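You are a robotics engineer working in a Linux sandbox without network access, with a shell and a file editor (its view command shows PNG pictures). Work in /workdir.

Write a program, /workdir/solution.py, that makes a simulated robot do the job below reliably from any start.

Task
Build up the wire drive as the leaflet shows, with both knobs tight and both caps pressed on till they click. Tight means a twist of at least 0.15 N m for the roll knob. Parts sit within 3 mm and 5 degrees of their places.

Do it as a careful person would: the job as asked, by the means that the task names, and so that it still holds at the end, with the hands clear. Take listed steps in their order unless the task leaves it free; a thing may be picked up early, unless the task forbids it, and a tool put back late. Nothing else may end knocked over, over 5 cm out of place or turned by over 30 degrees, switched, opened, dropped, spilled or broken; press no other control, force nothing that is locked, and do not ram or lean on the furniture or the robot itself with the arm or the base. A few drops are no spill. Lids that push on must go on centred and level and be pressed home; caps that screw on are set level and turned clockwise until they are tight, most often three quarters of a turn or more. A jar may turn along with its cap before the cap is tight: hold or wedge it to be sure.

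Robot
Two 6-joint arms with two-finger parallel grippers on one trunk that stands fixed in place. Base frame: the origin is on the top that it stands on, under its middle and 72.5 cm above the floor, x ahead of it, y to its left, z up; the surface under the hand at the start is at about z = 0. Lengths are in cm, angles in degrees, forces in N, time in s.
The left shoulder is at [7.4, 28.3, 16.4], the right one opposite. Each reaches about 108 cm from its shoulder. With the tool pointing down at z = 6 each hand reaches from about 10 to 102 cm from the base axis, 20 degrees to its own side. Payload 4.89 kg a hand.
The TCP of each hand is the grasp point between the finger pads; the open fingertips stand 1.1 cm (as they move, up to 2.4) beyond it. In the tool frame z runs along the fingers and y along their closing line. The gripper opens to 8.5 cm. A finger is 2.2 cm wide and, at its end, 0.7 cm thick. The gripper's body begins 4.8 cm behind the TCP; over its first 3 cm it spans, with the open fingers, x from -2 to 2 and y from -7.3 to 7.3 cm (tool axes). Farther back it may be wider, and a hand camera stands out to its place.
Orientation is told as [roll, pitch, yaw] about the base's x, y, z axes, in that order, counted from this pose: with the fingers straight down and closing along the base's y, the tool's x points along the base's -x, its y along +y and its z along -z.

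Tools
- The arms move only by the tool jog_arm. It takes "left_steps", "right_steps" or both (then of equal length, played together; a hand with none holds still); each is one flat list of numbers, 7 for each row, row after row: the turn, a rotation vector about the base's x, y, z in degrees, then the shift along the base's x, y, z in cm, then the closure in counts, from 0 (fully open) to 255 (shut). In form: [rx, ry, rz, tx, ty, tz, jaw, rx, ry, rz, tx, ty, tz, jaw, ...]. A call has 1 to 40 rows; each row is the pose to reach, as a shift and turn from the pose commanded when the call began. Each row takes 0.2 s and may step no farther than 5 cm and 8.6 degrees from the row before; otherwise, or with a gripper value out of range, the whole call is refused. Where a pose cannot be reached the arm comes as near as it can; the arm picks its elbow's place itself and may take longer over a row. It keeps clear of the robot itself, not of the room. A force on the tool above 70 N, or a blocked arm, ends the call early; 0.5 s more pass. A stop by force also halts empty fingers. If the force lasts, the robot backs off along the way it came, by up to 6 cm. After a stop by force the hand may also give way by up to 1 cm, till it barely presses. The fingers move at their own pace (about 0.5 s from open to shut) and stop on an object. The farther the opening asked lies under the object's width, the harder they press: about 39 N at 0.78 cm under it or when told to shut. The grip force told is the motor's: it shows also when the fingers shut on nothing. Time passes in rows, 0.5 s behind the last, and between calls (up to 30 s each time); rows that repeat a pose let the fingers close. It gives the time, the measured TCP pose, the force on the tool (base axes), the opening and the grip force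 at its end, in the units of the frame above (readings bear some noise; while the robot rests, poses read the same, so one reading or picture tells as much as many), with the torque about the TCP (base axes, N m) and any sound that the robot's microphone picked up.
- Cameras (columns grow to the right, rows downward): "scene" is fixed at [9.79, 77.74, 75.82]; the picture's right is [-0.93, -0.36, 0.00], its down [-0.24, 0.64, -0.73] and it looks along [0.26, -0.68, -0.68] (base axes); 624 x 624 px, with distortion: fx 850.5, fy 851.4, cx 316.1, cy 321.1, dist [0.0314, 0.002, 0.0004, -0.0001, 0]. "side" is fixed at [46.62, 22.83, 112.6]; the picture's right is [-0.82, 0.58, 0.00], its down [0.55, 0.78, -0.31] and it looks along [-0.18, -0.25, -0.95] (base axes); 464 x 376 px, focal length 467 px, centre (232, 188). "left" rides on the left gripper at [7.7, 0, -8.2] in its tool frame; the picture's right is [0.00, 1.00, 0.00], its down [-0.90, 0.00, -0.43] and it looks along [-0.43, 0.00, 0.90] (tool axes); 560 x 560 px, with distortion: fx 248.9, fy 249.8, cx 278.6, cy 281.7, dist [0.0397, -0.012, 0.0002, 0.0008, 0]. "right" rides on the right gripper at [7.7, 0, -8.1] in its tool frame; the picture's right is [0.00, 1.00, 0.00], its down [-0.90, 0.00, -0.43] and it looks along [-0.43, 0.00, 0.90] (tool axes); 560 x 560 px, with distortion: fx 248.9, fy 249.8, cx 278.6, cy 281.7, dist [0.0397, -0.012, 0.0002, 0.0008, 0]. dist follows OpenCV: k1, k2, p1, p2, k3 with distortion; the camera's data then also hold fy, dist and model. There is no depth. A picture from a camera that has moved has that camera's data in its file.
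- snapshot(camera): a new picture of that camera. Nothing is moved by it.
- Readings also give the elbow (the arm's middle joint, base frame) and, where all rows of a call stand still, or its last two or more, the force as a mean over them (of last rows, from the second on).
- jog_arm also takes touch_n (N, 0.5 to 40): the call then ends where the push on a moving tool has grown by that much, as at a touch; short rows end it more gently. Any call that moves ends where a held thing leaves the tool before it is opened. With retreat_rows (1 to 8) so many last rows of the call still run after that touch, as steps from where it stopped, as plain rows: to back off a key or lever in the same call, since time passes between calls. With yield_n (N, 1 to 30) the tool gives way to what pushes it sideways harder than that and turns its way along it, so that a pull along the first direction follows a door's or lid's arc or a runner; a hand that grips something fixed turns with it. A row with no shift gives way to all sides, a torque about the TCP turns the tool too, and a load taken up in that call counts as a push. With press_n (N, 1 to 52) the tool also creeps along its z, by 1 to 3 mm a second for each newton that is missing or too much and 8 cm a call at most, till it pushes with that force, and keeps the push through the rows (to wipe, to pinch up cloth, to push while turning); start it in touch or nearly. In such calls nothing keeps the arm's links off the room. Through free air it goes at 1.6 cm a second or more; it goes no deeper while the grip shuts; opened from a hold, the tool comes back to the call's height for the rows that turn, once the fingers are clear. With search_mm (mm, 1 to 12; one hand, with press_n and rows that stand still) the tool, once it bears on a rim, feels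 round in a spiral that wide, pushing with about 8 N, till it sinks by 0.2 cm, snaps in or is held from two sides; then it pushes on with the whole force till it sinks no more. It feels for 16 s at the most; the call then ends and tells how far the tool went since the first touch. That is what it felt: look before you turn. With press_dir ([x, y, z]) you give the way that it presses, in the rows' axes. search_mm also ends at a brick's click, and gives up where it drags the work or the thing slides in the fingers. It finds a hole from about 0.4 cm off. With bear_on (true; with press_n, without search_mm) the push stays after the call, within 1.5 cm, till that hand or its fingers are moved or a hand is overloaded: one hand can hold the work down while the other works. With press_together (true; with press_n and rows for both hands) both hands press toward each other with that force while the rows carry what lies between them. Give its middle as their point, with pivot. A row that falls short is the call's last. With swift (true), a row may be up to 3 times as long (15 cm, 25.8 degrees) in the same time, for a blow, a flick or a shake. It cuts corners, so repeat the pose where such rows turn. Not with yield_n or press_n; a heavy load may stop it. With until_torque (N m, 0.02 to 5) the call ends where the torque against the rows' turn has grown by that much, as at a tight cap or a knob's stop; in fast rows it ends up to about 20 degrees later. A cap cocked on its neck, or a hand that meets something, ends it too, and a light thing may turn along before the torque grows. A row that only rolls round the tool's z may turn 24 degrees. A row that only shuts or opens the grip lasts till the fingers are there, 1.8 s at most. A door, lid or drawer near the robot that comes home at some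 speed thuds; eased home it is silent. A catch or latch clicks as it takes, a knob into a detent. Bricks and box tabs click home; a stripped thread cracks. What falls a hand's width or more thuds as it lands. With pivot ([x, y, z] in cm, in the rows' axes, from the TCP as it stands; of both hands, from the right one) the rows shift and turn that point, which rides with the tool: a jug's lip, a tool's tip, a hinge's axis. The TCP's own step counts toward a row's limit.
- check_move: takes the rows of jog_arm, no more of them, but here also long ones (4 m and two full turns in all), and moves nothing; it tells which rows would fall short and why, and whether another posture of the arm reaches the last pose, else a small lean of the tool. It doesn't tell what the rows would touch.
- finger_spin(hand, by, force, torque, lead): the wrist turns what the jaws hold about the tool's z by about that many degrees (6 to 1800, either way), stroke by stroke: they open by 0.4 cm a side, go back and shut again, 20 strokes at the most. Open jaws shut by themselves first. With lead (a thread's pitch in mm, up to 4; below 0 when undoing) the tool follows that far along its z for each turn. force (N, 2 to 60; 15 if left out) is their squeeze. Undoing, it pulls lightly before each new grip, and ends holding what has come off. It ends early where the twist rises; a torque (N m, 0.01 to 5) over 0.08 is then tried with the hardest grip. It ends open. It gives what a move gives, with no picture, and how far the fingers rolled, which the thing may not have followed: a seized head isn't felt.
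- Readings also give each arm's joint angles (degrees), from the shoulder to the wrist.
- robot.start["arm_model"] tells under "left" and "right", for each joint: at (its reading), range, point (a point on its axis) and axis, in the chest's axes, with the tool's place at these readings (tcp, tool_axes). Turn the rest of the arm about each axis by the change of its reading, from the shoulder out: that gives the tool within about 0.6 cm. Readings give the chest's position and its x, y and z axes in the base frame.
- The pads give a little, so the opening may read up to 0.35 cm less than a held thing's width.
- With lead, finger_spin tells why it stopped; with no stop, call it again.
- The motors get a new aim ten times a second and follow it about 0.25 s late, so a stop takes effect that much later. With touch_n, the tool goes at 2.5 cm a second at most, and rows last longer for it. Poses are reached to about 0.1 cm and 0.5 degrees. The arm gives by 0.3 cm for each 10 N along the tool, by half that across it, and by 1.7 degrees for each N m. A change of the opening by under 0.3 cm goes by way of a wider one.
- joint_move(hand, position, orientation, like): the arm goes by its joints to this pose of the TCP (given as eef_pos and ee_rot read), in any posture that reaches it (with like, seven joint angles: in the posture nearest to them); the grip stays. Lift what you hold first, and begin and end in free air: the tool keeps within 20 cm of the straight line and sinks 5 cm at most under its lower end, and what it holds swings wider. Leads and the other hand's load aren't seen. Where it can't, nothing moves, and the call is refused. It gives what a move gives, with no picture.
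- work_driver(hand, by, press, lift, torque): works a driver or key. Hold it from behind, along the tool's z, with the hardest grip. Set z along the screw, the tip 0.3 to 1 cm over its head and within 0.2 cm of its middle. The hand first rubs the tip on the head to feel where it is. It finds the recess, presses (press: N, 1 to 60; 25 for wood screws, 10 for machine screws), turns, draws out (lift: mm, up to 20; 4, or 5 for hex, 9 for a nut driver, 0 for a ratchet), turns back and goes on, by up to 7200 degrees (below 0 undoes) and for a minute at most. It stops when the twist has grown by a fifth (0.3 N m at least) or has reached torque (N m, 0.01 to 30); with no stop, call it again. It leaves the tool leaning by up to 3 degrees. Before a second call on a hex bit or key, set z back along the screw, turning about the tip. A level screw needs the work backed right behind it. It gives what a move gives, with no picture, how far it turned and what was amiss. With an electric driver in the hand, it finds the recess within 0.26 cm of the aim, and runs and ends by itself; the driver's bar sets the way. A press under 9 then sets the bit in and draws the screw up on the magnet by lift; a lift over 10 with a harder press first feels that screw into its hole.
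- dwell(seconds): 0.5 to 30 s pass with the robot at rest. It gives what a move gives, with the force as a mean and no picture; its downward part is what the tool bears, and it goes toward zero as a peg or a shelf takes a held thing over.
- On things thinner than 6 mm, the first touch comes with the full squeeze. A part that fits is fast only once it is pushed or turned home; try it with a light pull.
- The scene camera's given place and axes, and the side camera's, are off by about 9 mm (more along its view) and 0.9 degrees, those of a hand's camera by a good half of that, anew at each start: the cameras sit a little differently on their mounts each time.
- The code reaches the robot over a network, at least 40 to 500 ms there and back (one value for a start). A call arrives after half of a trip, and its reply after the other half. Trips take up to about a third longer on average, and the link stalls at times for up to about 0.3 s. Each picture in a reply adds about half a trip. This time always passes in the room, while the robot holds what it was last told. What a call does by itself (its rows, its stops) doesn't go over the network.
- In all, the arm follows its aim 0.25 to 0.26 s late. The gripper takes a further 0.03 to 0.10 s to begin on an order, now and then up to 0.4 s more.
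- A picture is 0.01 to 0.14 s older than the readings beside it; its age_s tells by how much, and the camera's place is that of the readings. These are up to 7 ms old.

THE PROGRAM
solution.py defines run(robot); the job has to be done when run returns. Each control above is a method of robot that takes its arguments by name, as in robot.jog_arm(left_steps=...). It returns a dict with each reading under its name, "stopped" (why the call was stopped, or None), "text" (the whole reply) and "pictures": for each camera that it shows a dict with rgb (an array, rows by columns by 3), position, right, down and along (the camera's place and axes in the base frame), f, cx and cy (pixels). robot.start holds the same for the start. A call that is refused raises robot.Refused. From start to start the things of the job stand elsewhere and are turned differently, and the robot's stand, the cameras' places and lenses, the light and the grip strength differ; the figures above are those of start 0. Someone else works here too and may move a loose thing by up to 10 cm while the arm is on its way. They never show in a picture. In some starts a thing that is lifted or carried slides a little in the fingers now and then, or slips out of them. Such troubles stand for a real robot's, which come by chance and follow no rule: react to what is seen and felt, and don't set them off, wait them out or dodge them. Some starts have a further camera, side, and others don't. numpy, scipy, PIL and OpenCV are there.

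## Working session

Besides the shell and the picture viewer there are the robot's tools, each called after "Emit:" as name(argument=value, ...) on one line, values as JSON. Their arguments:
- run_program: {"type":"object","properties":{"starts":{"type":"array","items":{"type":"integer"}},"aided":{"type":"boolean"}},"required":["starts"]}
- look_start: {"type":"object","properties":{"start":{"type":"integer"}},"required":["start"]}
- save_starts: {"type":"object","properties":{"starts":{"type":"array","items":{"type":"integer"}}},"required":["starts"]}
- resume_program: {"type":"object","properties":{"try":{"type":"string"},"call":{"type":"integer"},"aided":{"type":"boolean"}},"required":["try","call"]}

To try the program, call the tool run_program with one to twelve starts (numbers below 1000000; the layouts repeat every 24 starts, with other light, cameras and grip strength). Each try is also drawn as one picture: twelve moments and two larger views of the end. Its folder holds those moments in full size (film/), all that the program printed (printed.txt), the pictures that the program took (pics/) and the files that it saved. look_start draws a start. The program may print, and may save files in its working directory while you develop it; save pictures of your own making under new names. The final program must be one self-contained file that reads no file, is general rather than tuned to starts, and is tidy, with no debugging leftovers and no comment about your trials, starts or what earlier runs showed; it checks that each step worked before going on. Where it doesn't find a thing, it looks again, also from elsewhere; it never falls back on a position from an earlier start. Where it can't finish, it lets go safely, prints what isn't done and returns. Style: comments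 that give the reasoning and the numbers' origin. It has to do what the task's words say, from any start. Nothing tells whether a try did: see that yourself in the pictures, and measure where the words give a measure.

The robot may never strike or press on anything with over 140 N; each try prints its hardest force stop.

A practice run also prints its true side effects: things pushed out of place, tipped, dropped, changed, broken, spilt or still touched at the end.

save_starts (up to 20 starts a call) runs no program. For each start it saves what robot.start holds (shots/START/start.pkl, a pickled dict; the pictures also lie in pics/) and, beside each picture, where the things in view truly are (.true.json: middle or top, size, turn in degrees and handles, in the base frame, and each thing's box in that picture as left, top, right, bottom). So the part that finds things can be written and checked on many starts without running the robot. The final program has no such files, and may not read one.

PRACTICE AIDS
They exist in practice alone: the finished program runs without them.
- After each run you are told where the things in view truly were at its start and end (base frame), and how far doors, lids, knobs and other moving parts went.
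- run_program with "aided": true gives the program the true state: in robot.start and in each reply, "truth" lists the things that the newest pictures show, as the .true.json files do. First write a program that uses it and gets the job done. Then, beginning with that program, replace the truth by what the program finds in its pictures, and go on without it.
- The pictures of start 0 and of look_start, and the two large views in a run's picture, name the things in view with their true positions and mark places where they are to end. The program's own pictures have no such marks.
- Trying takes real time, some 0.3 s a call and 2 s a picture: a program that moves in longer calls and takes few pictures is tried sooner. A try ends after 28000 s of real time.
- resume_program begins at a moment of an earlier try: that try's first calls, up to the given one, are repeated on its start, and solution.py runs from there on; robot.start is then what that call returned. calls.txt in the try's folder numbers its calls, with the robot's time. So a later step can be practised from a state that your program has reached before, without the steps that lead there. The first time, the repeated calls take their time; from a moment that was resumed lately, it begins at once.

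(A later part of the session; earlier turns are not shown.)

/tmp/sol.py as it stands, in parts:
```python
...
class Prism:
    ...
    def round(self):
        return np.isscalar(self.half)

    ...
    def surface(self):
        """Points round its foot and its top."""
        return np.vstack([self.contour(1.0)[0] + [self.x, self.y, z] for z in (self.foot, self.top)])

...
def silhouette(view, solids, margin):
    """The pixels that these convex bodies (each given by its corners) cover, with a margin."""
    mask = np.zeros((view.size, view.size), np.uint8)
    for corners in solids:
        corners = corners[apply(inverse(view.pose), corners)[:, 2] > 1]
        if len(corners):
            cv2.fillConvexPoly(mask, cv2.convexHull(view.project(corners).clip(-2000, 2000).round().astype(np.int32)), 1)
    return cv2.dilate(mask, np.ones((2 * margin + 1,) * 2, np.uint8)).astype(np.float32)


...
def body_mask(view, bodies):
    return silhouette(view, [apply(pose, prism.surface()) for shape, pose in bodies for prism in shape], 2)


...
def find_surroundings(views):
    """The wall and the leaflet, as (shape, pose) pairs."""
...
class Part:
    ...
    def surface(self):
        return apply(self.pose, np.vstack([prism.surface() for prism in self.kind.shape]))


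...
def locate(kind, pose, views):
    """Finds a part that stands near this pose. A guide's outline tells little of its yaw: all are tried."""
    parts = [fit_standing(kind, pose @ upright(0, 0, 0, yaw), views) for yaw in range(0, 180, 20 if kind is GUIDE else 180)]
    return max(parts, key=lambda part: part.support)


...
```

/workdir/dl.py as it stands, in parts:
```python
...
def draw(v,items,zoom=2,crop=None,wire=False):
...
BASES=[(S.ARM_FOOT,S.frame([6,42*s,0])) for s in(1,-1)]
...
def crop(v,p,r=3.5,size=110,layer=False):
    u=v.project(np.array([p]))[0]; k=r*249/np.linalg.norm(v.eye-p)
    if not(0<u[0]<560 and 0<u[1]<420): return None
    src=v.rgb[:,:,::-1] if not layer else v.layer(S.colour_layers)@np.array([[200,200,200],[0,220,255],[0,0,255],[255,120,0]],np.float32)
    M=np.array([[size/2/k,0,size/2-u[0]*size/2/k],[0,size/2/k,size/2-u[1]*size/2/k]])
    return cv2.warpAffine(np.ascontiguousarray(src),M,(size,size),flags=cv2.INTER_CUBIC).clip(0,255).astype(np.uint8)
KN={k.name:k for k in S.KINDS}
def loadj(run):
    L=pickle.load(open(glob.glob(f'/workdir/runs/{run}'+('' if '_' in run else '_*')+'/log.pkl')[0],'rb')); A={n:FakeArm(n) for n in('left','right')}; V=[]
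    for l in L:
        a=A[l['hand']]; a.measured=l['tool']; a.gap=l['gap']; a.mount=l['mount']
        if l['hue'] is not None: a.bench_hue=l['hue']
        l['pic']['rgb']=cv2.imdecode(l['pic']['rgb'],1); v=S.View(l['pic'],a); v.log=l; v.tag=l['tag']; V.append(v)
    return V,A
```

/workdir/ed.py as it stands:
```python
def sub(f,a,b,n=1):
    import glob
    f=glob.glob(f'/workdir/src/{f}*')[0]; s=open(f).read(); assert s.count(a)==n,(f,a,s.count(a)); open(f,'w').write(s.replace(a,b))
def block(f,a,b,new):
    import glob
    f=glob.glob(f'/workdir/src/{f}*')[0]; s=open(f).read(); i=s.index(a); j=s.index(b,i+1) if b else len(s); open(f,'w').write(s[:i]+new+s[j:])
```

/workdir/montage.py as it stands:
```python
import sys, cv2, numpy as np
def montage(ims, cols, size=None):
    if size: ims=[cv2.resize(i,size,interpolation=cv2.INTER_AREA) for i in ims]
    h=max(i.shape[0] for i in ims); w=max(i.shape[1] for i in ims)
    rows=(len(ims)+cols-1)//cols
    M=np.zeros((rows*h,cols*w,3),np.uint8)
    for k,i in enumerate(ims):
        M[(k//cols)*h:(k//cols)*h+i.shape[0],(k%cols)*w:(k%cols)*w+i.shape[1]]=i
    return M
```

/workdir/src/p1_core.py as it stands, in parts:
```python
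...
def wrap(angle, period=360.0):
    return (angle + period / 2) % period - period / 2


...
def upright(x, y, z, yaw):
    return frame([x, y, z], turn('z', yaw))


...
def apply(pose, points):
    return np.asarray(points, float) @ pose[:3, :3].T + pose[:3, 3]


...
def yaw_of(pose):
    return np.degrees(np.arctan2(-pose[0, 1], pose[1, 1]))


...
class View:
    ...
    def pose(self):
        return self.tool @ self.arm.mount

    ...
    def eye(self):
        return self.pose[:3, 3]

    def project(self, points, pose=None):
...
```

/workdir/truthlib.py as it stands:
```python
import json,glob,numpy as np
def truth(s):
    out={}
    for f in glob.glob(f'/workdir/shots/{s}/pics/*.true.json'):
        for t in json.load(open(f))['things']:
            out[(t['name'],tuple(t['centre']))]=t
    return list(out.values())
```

Emit:
run_program(starts=[0,1,2,16], aided=true)

```text
start 0: the program ran to its end; ended at 1310 s after 707 calls; force stops 0; side effects: none; picture: runs/014_start0/film.png
truly, at the start (base frame, cm): wire guide middle [35.4, 25.8, 1.2], turned -77.0 degrees; wire guide middle [17.5, 22.4, 1.2], turned -33.0 degrees; wire guide middle [37.9, 21.1, 1.2], turned 71.0 degrees; roll spacer middle [26.6, 21.8, 0.4], turned -59.0 degrees; drive roll middle [32.4, 17.4, 0.6], turned 1.0 degrees; pressure arm middle [11.0, 11.8, 1.5], turned -116.0 degrees; pressure roll middle [40.0, 15.6, 0.6], turned 32.0 degrees; roll spacer middle [15.2, 0.9, 0.4], turned 17.0 degrees; drive roll middle [21.9, -25.9, 0.6], turned -174.0 degrees; pressure arm middle [33.7, -25.6, 1.5], turned 175.0 degrees; pressure roll middle [27.9, -34.3, 0.6], turned 45.0 degrees; drive guard middle [52.1, -25.8, 1.4], turned 12.0 degrees; roll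 knob middle [18.5, 10.9, 0.8], turned 13.0 degrees; axle cap middle [3.4, 12.6, 0.7], turned -160.0 degrees; roll knob middle [14.5, -14.7, 0.8], turned 111.0 degrees; axle cap middle [46.5, -3.9, 0.7], turned 105.0 degrees
truly, at the end (base frame, cm): wire guide middle [30.0, 0.0, 7.2], turned -90.0 degrees; wire guide middle [30.0, 8.0, 7.2], turned -90.0 degrees; wire guide middle [30.0, -8.0, 7.2], turned 90.0 degrees; roll spacer middle [28.0, -3.6, 6.4], turned -107.0 degrees; drive roll middle [28.0, -3.7, 7.4], turned -90.0 degrees; pressure arm middle [33.2, -5.6, 7.5], turned -50.0 degrees; pressure roll middle [31.6, -3.6, 7.4], turned 2.0 degrees; roll spacer middle [28.1, 3.7, 6.4], turned 16.0 degrees; drive roll middle [28.0, 3.7, 7.4], turned -179.0 degrees; pressure arm middle [33.2, 5.6, 7.5], turned 50.0 degrees; pressure roll middle [31.6, 3.7, 7.4], turned 105.0 degrees; drive guard middle [30.6, 0.0, 12.0], turned -90.0 degrees; roll knob middle [28.0, 3.7, 8.8], turned -10.0 degrees; axle cap middle [31.6, -3.7, 8.7], turned -132.0 degrees; roll knob middle [28.0, -3.7, 8.8], turned 90.0 degrees; axle cap middle [31.6, 3.7, 8.7], turned 133.0 degrees
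Trouble: the roll spacer is not where it was.
Trouble: the drive guard is not where it was.
seated 16 t 1310.2 calls 707

start 1: the program ran to its end; ended at 821 s after 536 calls; force stops 0; side effects: none; picture: runs/014_start1/film.png
truly, at the start (base frame, cm): wire guide middle [32.8, 30.1, 1.2], turned 101.0 degrees; wire guide middle [18.0, 6.4, 1.2], turned 127.0 degrees; wire guide middle [12.6, -0.8, 1.2], turned -176.0 degrees; roll spacer middle [6.2, -5.7, 0.4], turned -8.0 degrees; drive roll middle [24.0, -21.2, 0.6], turned -127.0 degrees; pressure arm middle [30.4, 22.1, 1.5], turned -88.0 degrees; pressure roll middle [8.5, 13.8, 0.6], turned 160.0 degrees; roll spacer middle [24.9, -28.2, 0.4], turned -70.0 degrees; drive roll middle [42.3, -3.6, 0.6], turned 6.0 degrees; pressure arm middle [32.1, -25.0, 1.5], turned -110.0 degrees; pressure roll middle [11.0, -14.8, 0.6], turned -1.0 degrees; drive guard middle [55.9, -26.1, 1.4], turned 96.0 degrees; roll knob middle [44.8, -10.7, 0.8], turned -55.0 degrees; axle cap middle [8.8, 3.7, 0.7], turned -172.0 degrees; roll knob middle [12.7, -4.7, 0.8], turned -121.0 degrees; axle cap middle [7.9, -28.5, 0.7], turned 37.0 degrees
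truly, at the end (base frame, cm): wire guide middle [30.0, 0.0, 7.2], turned 90.0 degrees; wire guide middle [30.0, -8.0, 7.2], turned 90.0 degrees; wire guide middle [30.0, 8.0, 7.2], turned -90.0 degrees; roll spacer middle [28.0, -3.7, 6.4], turned -36.0 degrees; drive roll middle [30.0, -20.1, 0.6], turned -114.0 degrees; pressure arm middle [33.2, 5.7, 7.5], turned 50.0 degrees; pressure roll middle [8.5, 13.8, 0.6], turned 160.0 degrees; roll spacer middle [27.9, 3.7, 6.4], turned -11.0 degrees; drive roll middle [42.3, -3.6, 0.6], turned 6.0 degrees; pressure arm middle [33.2, -5.7, 7.5], turned -50.0 degrees; pressure roll middle [11.0, -14.8, 0.6], turned -1.0 degrees; drive guard middle [55.9, -26.1, 1.4], turned 96.0 degrees; roll knob middle [44.8, -10.7, 0.8], turned -55.0 degrees; axle cap middle [8.8, 3.7, 0.7], turned -172.0 degrees; roll knob middle [12.7, -4.7, 0.8], turned -121.0 degrees; axle cap middle [7.9, -28.5, 0.7], turned 37.0 degrees
Trouble: no drive roll could be taken up.
Trouble: the drive roll does not go down onto its seat.
Trouble: the drive roll is not where it was.
Trouble: the drive roll is not where it was.
seated 7 t 820.8 calls 536

start 2: the program ran to its end; ended at 436 s after 294 calls; force stops 0; side effects: none; picture: runs/014_start2/film.png
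truly, at the start (base frame, cm): wire guide middle [16.1, -25.2, 1.2], turned -51.0 degrees; wire guide middle [46.1, -1.4, 1.2], turned 109.0 degrees; wire guide middle [34.1, -30.7, 1.2], turned -82.0 degrees; roll spacer middle [6.8, 16.8, 0.4], turned 115.0 degrees; drive roll middle [12.8, 2.2, 0.6], turned -146.0 degrees; pressure arm middle [25.3, 13.7, 1.5], turned -173.0 degrees; pressure roll middle [40.9, 25.9, 0.6], turned -114.0 degrees; roll spacer middle [27.0, 22.7, 0.4], turned -160.0 degrees; drive roll middle [14.3, -11.0, 0.6], turned 86.0 degrees; pressure arm middle [27.4, -27.4, 1.5], turned -113.0 degrees; pressure roll middle [22.0, -17.1, 0.6], turned -165.0 degrees; drive guard middle [53.8, -23.1, 1.4], turned -175.0 degrees; roll knob middle [35.9, 11.5, 0.8], turned -51.0 degrees; axle cap middle [18.5, 19.6, 0.7], turned -29.0 degrees; roll knob middle [61.0, -33.6, 0.8], turned 123.0 degrees; axle cap middle [21.9, -10.8, 0.7], turned 85.0 degrees
truly, at the end (base frame, cm): wire guide middle [35.0, -13.0, 7.2], turned -90.0 degrees; wire guide middle [46.1, -1.4, 1.2], turned 109.0 degrees; wire guide middle [35.0, -5.0, 7.2], turned -90.0 degrees; roll spacer middle [6.8, 16.8, 0.4], turned 115.0 degrees; drive roll middle [12.8, 2.2, 0.6], turned -146.0 degrees; pressure arm middle [25.3, 13.7, 1.5], turned -173.0 degrees; pressure roll middle [40.9, 25.9, 0.6], turned -114.0 degrees; roll spacer middle [27.0, 22.7, 0.4], turned -160.0 degrees; drive roll middle [14.3, -11.0, 0.6], turned 86.0 degrees; pressure arm middle [27.4, -27.4, 1.5], turned -113.0 degrees; pressure roll middle [22.0, -17.1, 0.6], turned -165.0 degrees; drive guard middle [53.8, -23.1, 1.4], turned -175.0 degrees; roll knob middle [35.9, 11.5, 0.8],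 turned -51.0 degrees; axle cap middle [18.5, 19.6, 0.7], turned -29.0 degrees; roll knob middle [61.0, -33.6, 0.8], turned 123.0 degrees; axle cap middle [21.9, -10.8, 0.7], turned 85.0 degrees
Trouble: no wire guide is within reach.
Trouble: no wire guide is within reach.
Trouble: no wire guide is within reach.
Trouble: no wire guide is within reach.
seated 2 t 435.8 calls 294

start 16: the program ran to its end; ended at 1590 s after 861 calls; force stops 0; side effects: none; picture: runs/014_start16/film.png
truly, at the start (base frame, cm): wire guide middle [42.5, -3.9, 1.2], turned 101.0 degrees; wire guide middle [47.0, -24.5, 1.2], turned -109.0 degrees; wire guide middle [18.0, -44.8, 1.2], turned 135.0 degrees; roll spacer middle [17.3, -23.0, 0.4], turned 45.0 degrees; drive roll middle [37.9, 0.1, 0.6], turned 10.0 degrees; pressure arm middle [11.0, -3.0, 1.5], turned -13.0 degrees; pressure roll middle [30.0, 12.6, 0.6], turned 88.0 degrees; roll spacer middle [53.7, -33.0, 0.4], turned 158.0 degrees; drive roll middle [28.0, -52.5, 0.6], turned 60.0 degrees; pressure arm middle [25.3, -32.5, 1.5], turned -17.0 degrees; pressure roll middle [24.3, -39.6, 0.6], turned 124.0 degrees; drive guard middle [51.4, -54.0, 1.4], turned -26.0 degrees; roll knob middle [15.0, -15.2, 0.8], turned 134.0 degrees; axle cap middle [12.2, -9.7, 0.7], turned -35.0 degrees; roll knob middle [53.1, -26.7, 0.8], turned -77.0 degrees; axle cap middle [22.3, -19.9, 0.7], turned 104.0 degrees
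truly, at the end (base frame, cm): wire guide middle [35.0, -20.0, 7.2], turned 90.0 degrees; wire guide middle [35.0, -11.9, 7.2], turned -90.0 degrees; wire guide middle [35.0, -28.0, 7.2], turned -90.0 degrees; roll spacer middle [33.1, -16.3, 6.4], turned 75.0 degrees; drive roll middle [33.0, -23.7, 7.4], turned 0.0 degrees; pressure arm middle [38.2, -25.6, 7.5], turned -51.0 degrees; pressure roll middle [36.6, -23.7, 7.4], turned 87.0 degrees; roll spacer middle [33.0, -23.7, 6.4], turned -152.0 degrees; drive roll middle [33.0, -16.3, 7.4], turned 90.0 degrees; pressure arm middle [38.2, -14.3, 7.5], turned 51.0 degrees; pressure roll middle [36.7, -16.3, 7.4], turned 167.0 degrees; drive guard middle [51.4, -54.0, 1.4], turned -26.0 degrees; roll knob middle [33.0, -23.7, 8.8], turned 77.0 degrees; axle cap middle [12.2, -9.7, 0.7], turned -35.0 degrees; roll knob middle [35.4, -14.2, 7.2], turned -173.0 degrees; axle cap middle [22.3, -19.9, 0.7], turned 104.0 degrees
Trouble: the fingers met something over the wire guide.
Trouble: the roll spacer is not where it was.
Trouble: the roll knob is not where it was.
Trouble: the roll knob turns without getting tight.
Trouble: no roll knob is within reach.
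Trouble: no roll knob is within reach.
seated 12 t 1589.3 calls 861
```

```bash
cd /workdir; cat > tv.sh <<'E'
#!/bin/sh
# condensed trace: tv.sh run from to
grep -v "check_move" runs/$1/trace.txt | grep -v "touch_n': 6.*\[\]$" | sed "s/ cpu [0-9.]*//; s/jog_arm //; s/ 0.00|/|/g; s/stopped in row [0-9]* ([a-z]* hand)://; s/  */ /g" | cut -c1-${4:-200} | sed -n "${2:-1},${3:-999}p"
E
chmod +x tv.sh; ./tv.sh 014_start0 | grep -v "look\|pick True"
```

```text
[54 78] survey F(30.77 -0.01|-0.0 0.0) 16 loose [('guide', 38, 21, 0.89), ('guide', 18, 22, 0.85), ('guide', 35, 26, 0.81), ('spacer', 15, 1, 0.84), ('spacer', 27, 22, 0.76), ('arm', 11, 12, 0.75), ('
[56 78] plan_direct left wire guide (35.34 25.78|-77.9 0.0) w2.0 tool(35.34 25.78 3.30|12.1 0.0) room 1.41 yaw -0
[79 117] {'touch_n': 10} [29.91, 0.01, 9.28] [4.2, 2.6, 3.9] 2.0 []
[82 121] insert SEATED 1
[84 121] plan_direct left wire guide (37.88 21.04|71.5 0.0) w2.0 tool(37.88 21.04 3.30|-18.5 0.0) room 2.05 yaw -0
[106 152] {'touch_n': 10} [29.93, -7.99, 9.3] [-3.8, 0.2, 3.0] 2.0 []
[109 156] insert SEATED 2
[109 156] plan_direct none
[110 156] plan_fetch left wire guide (17.51 22.43|-32.4 0.0) w1.2 tool(17.77 22.27 3.54|-32.4 20.0) room 5.83
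[129 184] {'touch_n': 5} [36.25, 30.04, 3.55] [0.3, 0.2, 0.3] 1.21 [' touch']
[131 187] set_down (36.00 30.03|-0.2 0.0)
[133 187] plan_direct left wire guide (36.00 30.03|-0.2 0.0) w2.0 tool(36.00 30.03 3.30|89.8 0.0) room 6.25 yaw -0
[156 221] {'touch_n': 10} [30.05, 8.06, 9.63] [-2.6, -0.6, 1.8] 2.01 [' touch']
[157 228] {'press_n': 12, 'search_mm': 4} [30.03, 7.88, 9.3] [-1.3, 1.0, 0.9] 2.01 ['the left tool went since the first touch: [-0.02, -0.14, -0.28]', ' it sank and bears again, or is held from two si
[160 231] insert SEATED 3
[162 231] plan_direct left roll spacer (26.57 21.79|111.4 0.0) w2.6 tool(26.57 21.79 2.55|-38.6 0.0) room 4.42 yaw -75
[165 236] pick FAILED the roll spacer is not where it was
[217 310] survey F(30.77 -0.01|-0.0 0.0) 13 loose [('spacer', 27, 22, 0.82), ('spacer', 15, 1, 0.81), ('arm', 34, -26, 0.75), ('arm', 11, 12, 0.73), ('roll', 32, 17, 0.84), ('roll', 22, -26, 0.79), ('
[219 310] plan_direct left roll spacer (26.59 21.81|137.3 0.0) w2.6 tool(26.59 21.81 2.55|-27.7 0.0) room 4.18 yaw -75
[242 349] {'touch_n': 10} [27.96, -3.73, 8.82] [-1.4, 3.1, -0.5] 2.63 [' touch']
[243 354] {'press_n': 12, 'search_mm': 4} [27.95, -3.5, 8.52] [0.4, -1.9, -0.2] 2.63 ['the left tool went since the first touch: [-0.04, 0.23, 0.0]', ' it sank and bears again, or is held from two sid
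[246 358] insert SEATED 4
[248 358] plan_direct left roll spacer (15.25 0.83|45.7 0.0) w2.6 tool(15.25 0.83 2.55|-59.3 0.0) room 1.02 yaw -60
[271 392] {'touch_n': 10} [27.97, 3.83, 8.6] [-0.3, 0.6, -0.1] 2.51 [' touch']
[274 396] insert SEATED 5
[276 396] plan_direct left pressure arm (11.02 11.81|-115.4 0.0) w1.8 tool(10.42 10.55 2.59|-115.4 0.0) room 3.69 yaw -50
[299 430] {'touch_n': 10} [34.1, -6.67, 8.54] [-0.7, -0.9, 2.0] 1.8 []
[302 433] insert SEATED 6
[304 433] plan_direct left pressure arm (33.70 -25.61|175.0 0.0) w1.8 tool(32.30 -25.49 2.59|-5.0 0.0) room 5.45 yaw -130
[327 467] {'touch_n': 10} [34.08, 6.51, 10.19] [-0.5, 1.2, 0.1] 1.77 [' touch']
[328 479] {'press_n': 12, 'search_mm': 4} [34.1, 6.71, 8.58] [-0.8, 0.7, 1.7] 1.77 ['the left tool went since the first touch: [0.04, 0.1, -0.02]', ' it sank and bears again, or is held from two sides
[331 483] insert SEATED 7
[333 483] plan_direct left drive roll (32.42 17.37|91.0 0.0) w4.0 tool(32.42 17.37 2.49|-89.0 0.0) room 2.64 yaw 180
[356 517] {'touch_n': 10} [28.01, -3.91, 10.45] [0.0, -0.2, 0.0] 3.99 [' touch']
[357 521] {'press_n': 12, 'search_mm': 4} [28.0, -3.73, 9.3] [0.2, -0.8, 0.7] 3.99 ['the left tool went since the first touch: [-0.01, 0.18, -1.15]', ' it sank and bears again, or is held from two sid
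[360 524] insert SEATED 8
[360 524] plan_direct none
[363 531] plan_fetch right drive roll (21.84 -25.85|4.5 0.0) w4.0 tool(22.09 -25.83 2.73|4.5 20.0) room 4.61
[382 559] {'touch_n': 5} [30.27, -20.06, 2.59] [0.0, -0.2, 0.0] 3.99 [' touch']
[384 561] set_down (30.08 -20.05|0.5 0.0)
[386 561] plan_direct right drive roll (30.08 -20.05|0.5 0.0) w4.0 tool(30.08 -20.05 2.49|0.5 0.0) room 3.03 yaw -0
[409 596] {'touch_n': 10} [27.97, 3.65, 9.33] [0.3, 1.4, 1.0] 4.01 [' touch']
[412 599] insert SEATED 9
[416 606] plan_direct left pressure roll (40.00 15.56|90.6 0.0) w3.0 tool(40.00 15.56 2.59|15.6 0.0) room 1.90 yaw -15
[439 642] {'touch_n': 10} [31.68, -3.62, 9.47] [0.3, 0.1, 0.9] 2.93 [' touch']
[442 645] insert SEATED 10
[442 645] plan_direct none
[445 652] plan_fetch right pressure roll (27.95 -34.29|90.0 0.0) w3.0 tool(28.22 -34.36 2.83|-15.0 20.0) room 10.45
[464 680] {'touch_n': 5} [38.24, -42.19, 2.8] [0.3, 0.2, -0.2] 2.99 [' touch']
[466 683] set_down (37.96 -42.11|90.1 0.0)
[468 683] plan_direct right pressure roll (37.96 -42.11|90.1 0.0) w3.0 tool(37.96 -42.11 2.59|-44.9 0.0) room 6.74 yaw 15
[491 719] {'touch_n': 10} [31.56, 3.73, 9.37] [-1.7, -1.8, 8.2] 3.0 []
[494 723] insert SEATED 11
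[496 723] plan_direct right roll knob (14.47 -14.71|90.7 0.0) w2.4 tool(14.47 -14.71 2.93|45.7 0.0) room 6.96 yaw 45
[519 755] {'touch_n': 10} [27.99, -3.69, 11.49] [0.4, -0.9, 0.4] 2.35 [' touch']
[520 816] finger_spin {'hand': 'right', 'by': 1440, 'force': 20, 'torque': 0.25, 'lead': 1.0} [28.0, -3.67, 11.25] [-0.2, -0.3, 0.5] 3.63 ['fingers rolled: 1050.0', 'strokes: 7']
[521 883] finger_spin {'hand': 'right', 'by': 1440, 'force': 20, 'torque': 0.25, 'lead': 1.0} [27.96, -3.67, 10.92] [0.9, 0.5, 0.4] 3.63 ['fingers rolled: 1080.0', 'strokes: 7']
[522 904] finger_spin {'hand': 'right', 'by': 1440, 'force': 20, 'torque': 0.25, 'lead': 1.0} [27.97, -3.66, 10.89] [0.1, 0.0, -0.4] 3.51 ['fingers rolled: 41.0', 'strokes: 2', 'stopped: the twist at 
[525 907] insert SEATED 12
[529 913] plan_direct left roll knob (18.47 10.90|89.3 0.0) w2.4 tool(18.47 10.90 2.93|-45.7 0.0) room 2.31 yaw -45
[552 946] {'touch_n': 10} [27.94, 3.74, 11.52] [-0.6, 0.4, -0.1] 2.41 [' touch']
[553 1005] finger_spin {'hand': 'left', 'by': 1440, 'force': 20, 'torque': 0.25, 'lead': 1.0} [27.94, 3.69, 11.15] [-0.2, -0.4, 0.2] 3.54 ['fingers rolled: 1050.0', 'strokes: 7']
[554 1071] finger_spin {'hand': 'left', 'by': 1440, 'force': 20, 'torque': 0.25, 'lead': 1.0} [28.0, 3.68, 10.93] [-0.2, -0.1, -0.6] 3.54 ['fingers rolled: 1080.0', 'strokes: 7']
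[555 1091] finger_spin {'hand': 'left', 'by': 1440, 'force': 20, 'torque': 0.25, 'lead': 1.0} [28.0, 3.68, 10.91] [0.6, 0.2, -0.3] 3.7 ['fingers rolled: 31.0', 'strokes: 2', 'stopped: the twist at the
[558 1094] insert SEATED 13
[560 1094] plan_direct left axle cap (3.48 12.59|0.5 0.0) w1.8 tool(3.48 12.59 2.81|-59.5 0.0) room 4.08 yaw -30
[583 1129] {'touch_n': 10} [31.48, -3.63, 10.8] [-0.1, 0.6, 0.8] 1.75 ['heard: snap', ' touch']
[586 1132] insert SEATED 14
[588 1132] plan_direct left axle cap (46.43 -3.91|107.5 0.0) w1.8 tool(46.43 -3.91 2.81|-57.5 0.0) room 1.12 yaw -30
[611 1164] {'touch_n': 10} [31.6, 3.72, 10.87] [-1.4, 1.1, 8.1] 1.75 ['heard: snap']
[614 1168] insert SEATED 15
[618 1174] plan_direct right drive guard (52.07 -25.75|12.3 0.0) w2.4 tool(52.07 -25.75 3.38|-2.7 0.0) room 12.39 yaw -105
[621 1179] pick FAILED the drive guard is not where it was
[675 1257] survey F(30.77 -0.01|-0.0 0.0) 1 loose [('guard', 56, -20, 0.71)]
[679 1265] plan_direct right drive guard (56.02 -20.39|11.8 0.0) w2.4 tool(56.02 -20.39 3.38|11.8 0.0) room 8.48 yaw -90
[702 1300] {'touch_n': 10} [30.62, -0.03, 13.97] [-1.8, -0.5, 4.8] 2.41 []
[705 1304] insert SEATED 16
```

View /workdir/runs/014_start0/film.png

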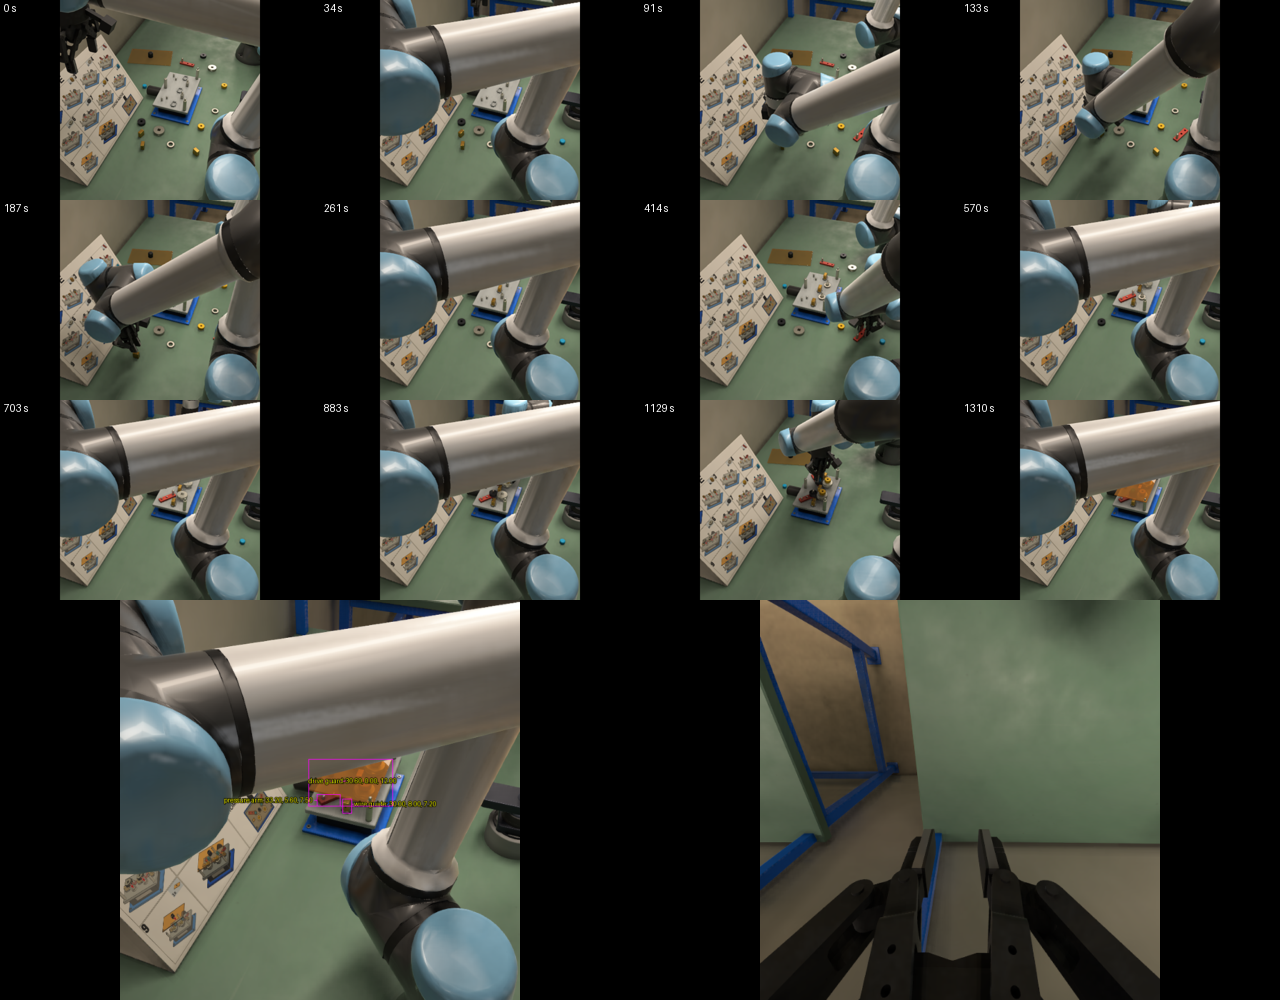

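```bash
cd /workdir; ls -l --time-style=full-iso runs/01[34]*/printed.txt solution.py | awk '{print $7,$9}'; ./tv.sh 014_start1 | sed -n '/SEATED 7/,$p' | cut -c1-180; echo; ./tv.sh 014_start2 | sed -n '/SEATED 2/,$p' | head -5; grep check_move runs/014_start2/trace.txt | head -3 | cut -c1-250
```

```text
16:07:26.111190775 runs/013_start0/printed.txt
16:46:40.419276823 runs/014_start0/printed.txt
16:38:05.155257991 runs/014_start1/printed.txt
16:50:47.187285842 runs/014_start16/printed.txt
16:30:17.691240905 runs/014_start2/printed.txt
16:19:41.923217668 solution.py
[277 426] insert SEATED 7
[281 432] plan_direct right drive roll (24.03 -21.18|143.9 0.0) w4.0 tool(24.03 -21.18 2.49|-36.1 0.0) room 4.22 yaw 0
[284 438] pick False (24.01 -21.19|100.4 0.0) gap 5.46
[286 438] plan_direct right drive roll (24.01 -21.19|100.4 0.0) w4.0 tool(24.01 -21.19 2.49|10.4 0.0) room 3.74 yaw 0
[289 443] pick False (24.04 -21.19|144.2 0.0) gap 5.46
[291 443] plan_direct right drive roll (24.04 -21.19|144.2 0.0) w4.0 tool(24.04 -21.19 2.49|-35.8 0.0) room 4.21 yaw 0
[294 449] pick False (24.03 -21.18|-172.8 0.0) gap 5.46
[296 449] plan_direct right drive roll (24.03 -21.18|-172.8 0.0) w4.0 tool(24.03 -21.18 2.49|7.2 0.0) room 3.72 yaw 0
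[299 454] pick False (24.05 -21.15|144.2 0.0) gap 5.46
[301 454] plan_direct right drive roll (24.05 -21.15|144.2 0.0) w4.0 tool(24.05 -21.15 2.49|-35.8 0.0) room 4.18 yaw 0
[304 460] pick False (24.02 -21.20|-172.0 0.0) gap 5.46
[358 541] survey F(30.77 0.00|0.0 0.0) 9 loose [('roll', 42, -4, 0.84), ('roll', 24, -21, 0.84), ('roll', 9, 14, 0.82), ('roll', 11, -15, 0.81), ('knob', 13, -5, 0.72), ('knob', 45
[362 550] plan_direct right drive roll (24.05 -21.16|54.1 0.0) w4.0 tool(24.05 -21.16 2.49|-35.9 0.0) room 4.19 yaw 0
[365 556] pick False (24.02 -21.22|10.2 0.0) gap 5.44
[367 556] plan_direct right drive roll (24.02 -21.22|10.2 0.0) w4.0 tool(24.02 -21.22 2.49|10.2 0.0) room 3.77 yaw 0
[370 562] pick False (24.04 -21.19|53.4 0.0) gap 5.44
[372 562] plan_direct right drive roll (24.04 -21.19|53.4 0.0) w4.0 tool(24.04 -21.19 2.49|-36.6 0.0) room 4.24 yaw 0
[375 567] pick False (24.04 -21.20|9.2 0.0) gap 5.44
[377 567] plan_direct right drive roll (24.04 -21.20|9.2 0.0) w4.0 tool(24.04 -21.20 2.49|9.2 0.0) room 3.74 yaw 0
[380 573] pick False (24.03 -21.17|52.6 0.0) gap 5.44
[382 573] plan_direct right drive roll (24.03 -21.17|52.6 0.0) w4.0 tool(24.03 -21.17 2.49|-37.4 0.0) room 4.26 yaw 0
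[396 593] look 72 held err(tool) [0.04 0.01 0. ] yaw 6 tilt 0
[397 594] pick True (24.03 -21.22|47.2 0.0) gap 3.95
[404 603] look 73 held err(tool) [ 0.08 0.03 -0.05] yaw 6 tilt 0
[405 607] {'touch_n': 10} [27.99, -3.68, 10.27] [-0.9, -0.4, 0.8] 3.95 [' touch']
[406 613] {'press_n': 12, 'search_mm': 4} [28.09, -3.79, 10.33] [1.2, 0.6, 0.1] 3.95 ['the right tool went since the first touch: [0.1, -0.1, 0.05]', ' it sank and bears again, or 
[406 613] insert FAILED the drive roll does not go down onto its seat
[410 621] {'touch_n': 5} [30.02, -20.06, 2.47] [-0.2, 0.2, -0.9] 3.95 []
[412 624] set_down (30.05 -20.08|59.8 0.0)
[466 704] survey F(30.77 0.00|0.0 0.0) 9 loose [('roll', 30, -20, 0.78), ('roll', 42, -4, 0.77), ('roll', 11, -15, 0.82), ('roll', 9, 14, 0.81), ('knob', 13, -5, 0.74), ('knob', 45
[470 713] plan_direct right drive roll (30.01 -20.05|67.0 0.0) w4.0 tool(30.01 -20.05 2.49|-23.0 0.0) room 2.86 yaw 0
[473 719] pick FAILED the drive roll is not where it was
[527 799] survey F(30.77 0.00|0.0 0.0) 9 loose [('roll', 42, -4, 0.79), ('roll', 30, -20, 0.78), ('roll', 9, 14, 0.79), ('roll', 11, -15, 0.76), ('knob', 13, -5, 0.74), ('knob', 45
[531 809] plan_direct right drive roll (30.01 -20.04|157.2 0.0) w4.0 tool(30.01 -20.04 2.49|-22.8 0.0) room 2.85 yaw 0
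[534 815] pick FAILED the drive roll is not where it was

[134 191] insert SEATED 2
[134 191] plan_direct none
[134 191] plan_fetch none
[188 268] survey F(35.77 -5.00|0.0 0.0) 14 loose [('guide', 46, -1, 0.88), ('spacer', 7, 17, 0.83), ('spacer', 27, 23, 0.83), ('arm', 27, -27, 0.87), ('arm', 25, 14, 0.79), ('roll', 14, -11, 0.91), ('
[188 268] plan_direct none
```

```bash
cd /workdir; ./tv.sh 014_start16 | grep -B7 -A1 "FAILED" | cut -c1-190 | head -75; grep -h "held err" runs/014*/trace.txt | awk '{gsub(/[\[\]]/," "); if (($7>0.12||$7<-0.12||$8>0.12||$8<-0.12||$9>0.12||$9<-0.12||$13>2)) print}'
```

```text
[73 126] pick True (42.50 -3.93|98.4 0.0) gap 1.22
[80 135] look 18 held err(tool) [ 0.02 0.02 -0.02] yaw 0 tilt 0
[81 138] {'touch_n': 10} [34.98, -20.05, 9.26] [-1.1, -0.1, 5.9] 1.22 []
[84 143] insert SEATED 1
[84 143] plan_direct none
[85 143] plan_fetch right wire guide (18.04 -44.71|136.5 0.0) w1.2 tool(18.99 -45.61 3.29|-43.5 50.0) room 2.88
[93 158] {'touch_n': 6} [18.87, -45.7, 6.77] [-0.7, -0.2, -0.7] 2.6 ["right hand out of reach, approached as far as the arm can: row 1 (row 1: the arm would meet the robot's body; short by 0
[93 158] pick FAILED the fingers met something over the wire guide
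[147 245] survey F(35.78 -19.98|0.0 0.0) 15 loose [('guide', 47, -25, 0.93), ('guide', 18, -45, 0.86), ('spacer', 54, -33, 0.84), ('spacer', 17, -23, 0.77), ('arm', 11, -3, 0.87), ('arm', 25
--
[230 380] plan_direct right wire guide (59.87 -39.35|-73.9 0.0) w2.0 tool(59.87 -39.35 3.30|16.1 0.0) room 5.09 yaw 0
[244 404] look 47 held err(tool) [ 0.02 0.05 -0. ] yaw -1 tilt 0
[245 406] pick True (59.84 -39.35|-73.9 0.0) gap 2.00
[252 417] look 48 held err(tool) [ 0.04 -0.03 0.03] yaw -0 tilt 1
[253 420] {'touch_n': 10} [34.92, -11.98, 9.28] [0.7, 0.2, 0.3] 2.0 [' touch']
[256 424] insert SEATED 3
[258 424] plan_direct right roll spacer (53.61 -33.02|90.6 0.0) w2.6 tool(53.61 -33.02 2.55|30.6 0.0) room 2.03 yaw 60
[261 430] pick FAILED the roll spacer is not where it was
[315 518] survey F(35.78 -19.98|0.0 0.0) 13 loose [('spacer', 17, -23, 0.88), ('spacer', 54, -33, 0.84), ('arm', 25, -32, 0.87), ('arm', 11, -3, 0.84), ('roll', 28, -52, 0.86), ('roll', 38, 
--
[656 1087] look 109 held err(tool) [0.01 0.03 0.02] yaw 0 tilt 0
[657 1090] {'touch_n': 10} [33.0, -23.7, 11.53] [-0.3, -0.4, -1.0] 2.39 [' touch']
[658 1150] finger_spin {'hand': 'right', 'by': 1440, 'force': 20, 'torque': 0.25, 'lead': 1.0} [32.99, -23.66, 11.19] [-0.7, 0.1, 0.8] 3.68 ['fingers rolled: 1060.0', 'strokes: 7']
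[659 1217] finger_spin {'hand': 'right', 'by': 1440, 'force': 20, 'torque': 0.25, 'lead': 1.0} [32.89, -23.72, 10.92] [-1.3, -0.8, -0.4] 3.63 ['fingers rolled: 1080.0', 'strokes: 7']
[660 1236] finger_spin {'hand': 'right', 'by': 1440, 'force': 20, 'torque': 0.25, 'lead': 1.0} [32.92, -23.69, 10.89] [0.0, 0.0, -0.2] 3.57 ['fingers rolled: 21.0', 'strokes: 2', 'stopped: t
[663 1240] insert SEATED 12
[665 1240] plan_direct right roll knob (53.02 -26.67|116.1 0.0) w2.4 tool(53.02 -26.67 2.93|26.1 0.0) room 1.74 yaw 45
[668 1246] pick FAILED the roll knob is not where it was
[722 1333] survey F(35.78 -19.98|0.0 0.0) 4 loose [('knob', 53, -27, 0.75), ('cap', 12, -10, 0.84), ('cap', 22, -20, 0.84), ('guard', 51, -54, 0.86)]
--
[741 1367] pick True (53.22 -26.54|128.3 0.0) gap 2.36
[748 1376] look 130 held err(tool) [ 0.2 -0.03 -0.03] yaw 0 tilt 1
[749 1380] {'touch_n': 10} [33.08, -16.26, 11.92] [-0.8, 0.8, 0.5] 2.31 [' touch']
[750 1399] finger_spin {'hand': 'right', 'by': 1440, 'force': 20, 'torque': 0.25, 'lead': 1.0} [33.1, -16.24, 11.63] [0.3, 0.0, 0.2] 0.0 ['fingers rolled: 170.0', 'strokes: 2', 'stopped: the
[751 1402] finger_spin {'hand': 'right', 'by': 1440, 'force': 20, 'torque': 0.25, 'lead': 1.0} [33.1, -16.24, 11.63] [1.5, -1.1, -0.8] 0.0 ['fingers rolled: 0.0', 'strokes: 0', 'stopped: the
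[752 1404] finger_spin {'hand': 'right', 'by': 1440, 'force': 20, 'torque': 0.25, 'lead': 1.0} [33.1, -16.24, 11.63] [-0.5, 0.0, 0.2] 0.0 ['fingers rolled: 0.0', 'strokes: 0', 'stopped: the 
[753 1406] finger_spin {'hand': 'right', 'by': 1440, 'force': 20, 'torque': 0.25, 'lead': 1.0} [33.1, -16.24, 11.63] [0.3, 0.3, 0.7] 0.0 ['fingers rolled: 0.0', 'strokes: 0', 'stopped: the j
[753 1406] insert FAILED the roll knob turns without getting tight
[807 1493] survey F(35.78 -19.98|0.0 0.0) 3 loose [('cap', 22, -20, 0.84), ('cap', 12, -10, 0.82), ('guard', 51, -54, 0.86)]
 242 351      look 40 held err(tool)  -0.09 -0.07  0.19  yaw -0 tilt 4
 214 360      look 44 held err(tool)  0.43 0.   0.51  yaw 45 tilt 0
 740 1364      look 129 held err(tool)   0.23 -0.02 -0.    yaw -0 tilt 1
 748 1376      look 130 held err(tool)   0.2  -0.03 -0.03  yaw 0 tilt 1
```

```bash
cd /workdir; cat > t7.py <<'E'
from dl import *
rng=np.random.default_rng(0); R={}; ims=[]
for run in sys.argv[1:]:
    V,A=loadj(run)
    for i,v in enumerate(V):
        if v.tag=='pick' and v.log['kind'] is None and v.log['truth']:
            v.arm.mount=v.log['mount']; v.hidden=S.body_mask(v,[(S.FIXTURE,v.log['fixture'])])
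            tip=S.apply(v.tool,[0,0,2.4]); t=min(v.log['truth'],key=lambda t:np.linalg.norm(t['centre'][:2]-tip[:2]))
            if t['name'] not in KN or t['tilt']>3 or np.linalg.norm(t['centre'][:2]-tip[:2])>3: continue
            k=KN[t['name']]; shown=False
            for j in range(3):
                d=rng.uniform(-.25,.25,2)*(j>0); p=S.locate(k,S.upright(*(t['centre'][:2]+d),0,t['yaw']+rng.uniform(-5,5)),[v])
                e=np.linalg.norm(p.pose[:2,3]-t['centre'][:2]); dy=abs(S.wrap(S.yaw_of(p.pose)-t['yaw'],k.symmetry or 1e-9))
                R.setdefault(k.name,[]).append((e,dy,p.support))
                if (e>.13 or dy>4 or p.support<.45) and not shown:
                    print(run,i,k.name,d,'%.2f %.1f %.2f'%(e,dy,p.support)); shown=True
                    u=v.project(np.array([t['centre']]))[0]; c=(u[0]-45,u[1]-45,u[0]+45,u[1]+45)
                    ims.append(np.vstack([cv2.resize(x,(200,200)) for x in (draw(v,[],3,c),draw(v,[p.body],3,c),crop(v,np.array(t['centre']),45/249*np.linalg.norm(v.eye-t['centre']),200,True))]))
for k in R: r=np.array(R[k]); print(k,len(r),'med',np.median(r,0),'worst',r[:,:2].max(0),r[:,2].min().round(2))
if ims:
    ims=ims[:14]; ims+=[ims[0]*0]*(-len(ims)%7); cv2.imwrite('v/a.png',np.vstack([np.hstack(ims[i:i+7]) for i in range(0,len(ims),7)]))
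E
python3 t7.py 014_start{0,1,2,16}
```

```text
wire guide 51 med [0.05 1.05 0.8 ] worst [0.09 2.98] 0.61
roll spacer 30 med [0.06 0.   0.82] worst [0.08 0.  ] 0.72
pressure arm 21 med [0.05 0.23 0.9 ] worst [0.07 0.55] 0.79
drive roll 54 med [0.05 0.63 0.76] worst [0.08 1.93] 0.66
pressure roll 18 med [0.04 0.   0.79] worst [0.12 0.  ] 0.7
roll knob 15 med [0.06 0.   0.65] worst [0.09 0.  ] 0.62
axle cap 6 med [0.06 0.   0.87] worst [0.08 0.  ] 0.81
drive guard 3 med [0.06 0.22 0.8 ] worst [0.06 0.22] 0.79
```

View /workdir/v/a.png

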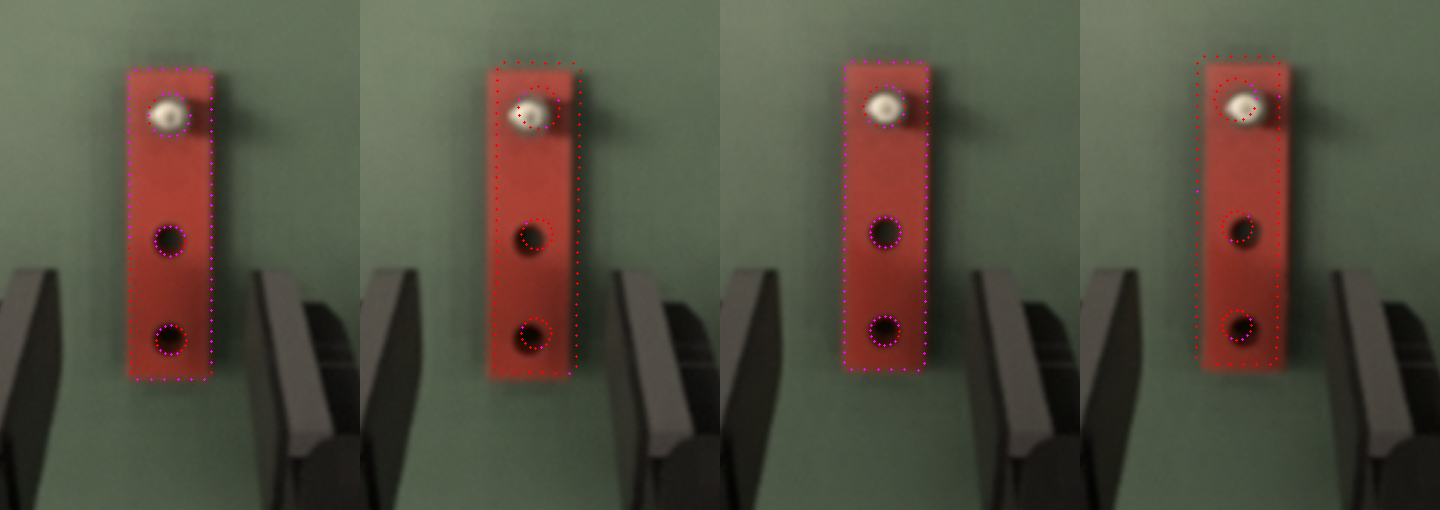

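```bash
cd /workdir; cat >> dl.py <<'E'
def fixedj(V):
    W=[v for v in V if v.tag=='look_from'][:8]; F=[v.log['fixture'] for v in V if v.log['fixture'] is not None][0]
    for a in {v.arm.name:v.arm for v in V}.values(): a.mount=([v for v in V if v.arm is a and v.log['fixture'] is not None] or [v for v in V if v.arm is a])[0].log['mount']
    return [(S.TRUNK,np.eye(4))]+BASES+S.find_surroundings(W)+[(S.FIXTURE,F)],F
E
cat > t9.py <<'E'
from dl import *
ims=[]
for run,calls in (('014_start0',(165,)),('014_start1',(284,473)),('014_start16',(261,668))):
    V,A=loadj(run); fx,F=fixedj(V)
    for v in V:
        if v.log['call'] in calls:
            m=S.body_mask(v,fx); im=v.rgb[:,:,::-1].copy(); im[m>0]=im[m>0]*.6+[100,0,100]; ims.append(cv2.resize(im.clip(0,255).astype(np.uint8),(300,300)))
cv2.imwrite(sys.argv[1],np.hstack(ims))
E
python3 t9.py v/b.png; python3 - <<'E'
from ed import *
sub('p2',"view.project(corners).clip(-2000, 2000).round()","view.project(corners).round()")
sub('p2',"""    return silhouette(view, [apply(pose, prism.surface()) for shape, pose in bodies for prism in shape], 2)""","""    return silhouette(view, [np.maximum(apply(pose, prism.surface()), [-np.inf, -np.inf, 0])
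                             for shape, pose in bodies for prism in shape], 2)""")
E
python3 t9.py v/c.png; python3 -c "
import cv2,numpy as np
cv2.imwrite('v/a.png',np.vstack([cv2.imread('v/b.png'),cv2.imread('v/c.png')]))"
```

```text
(no output)
```

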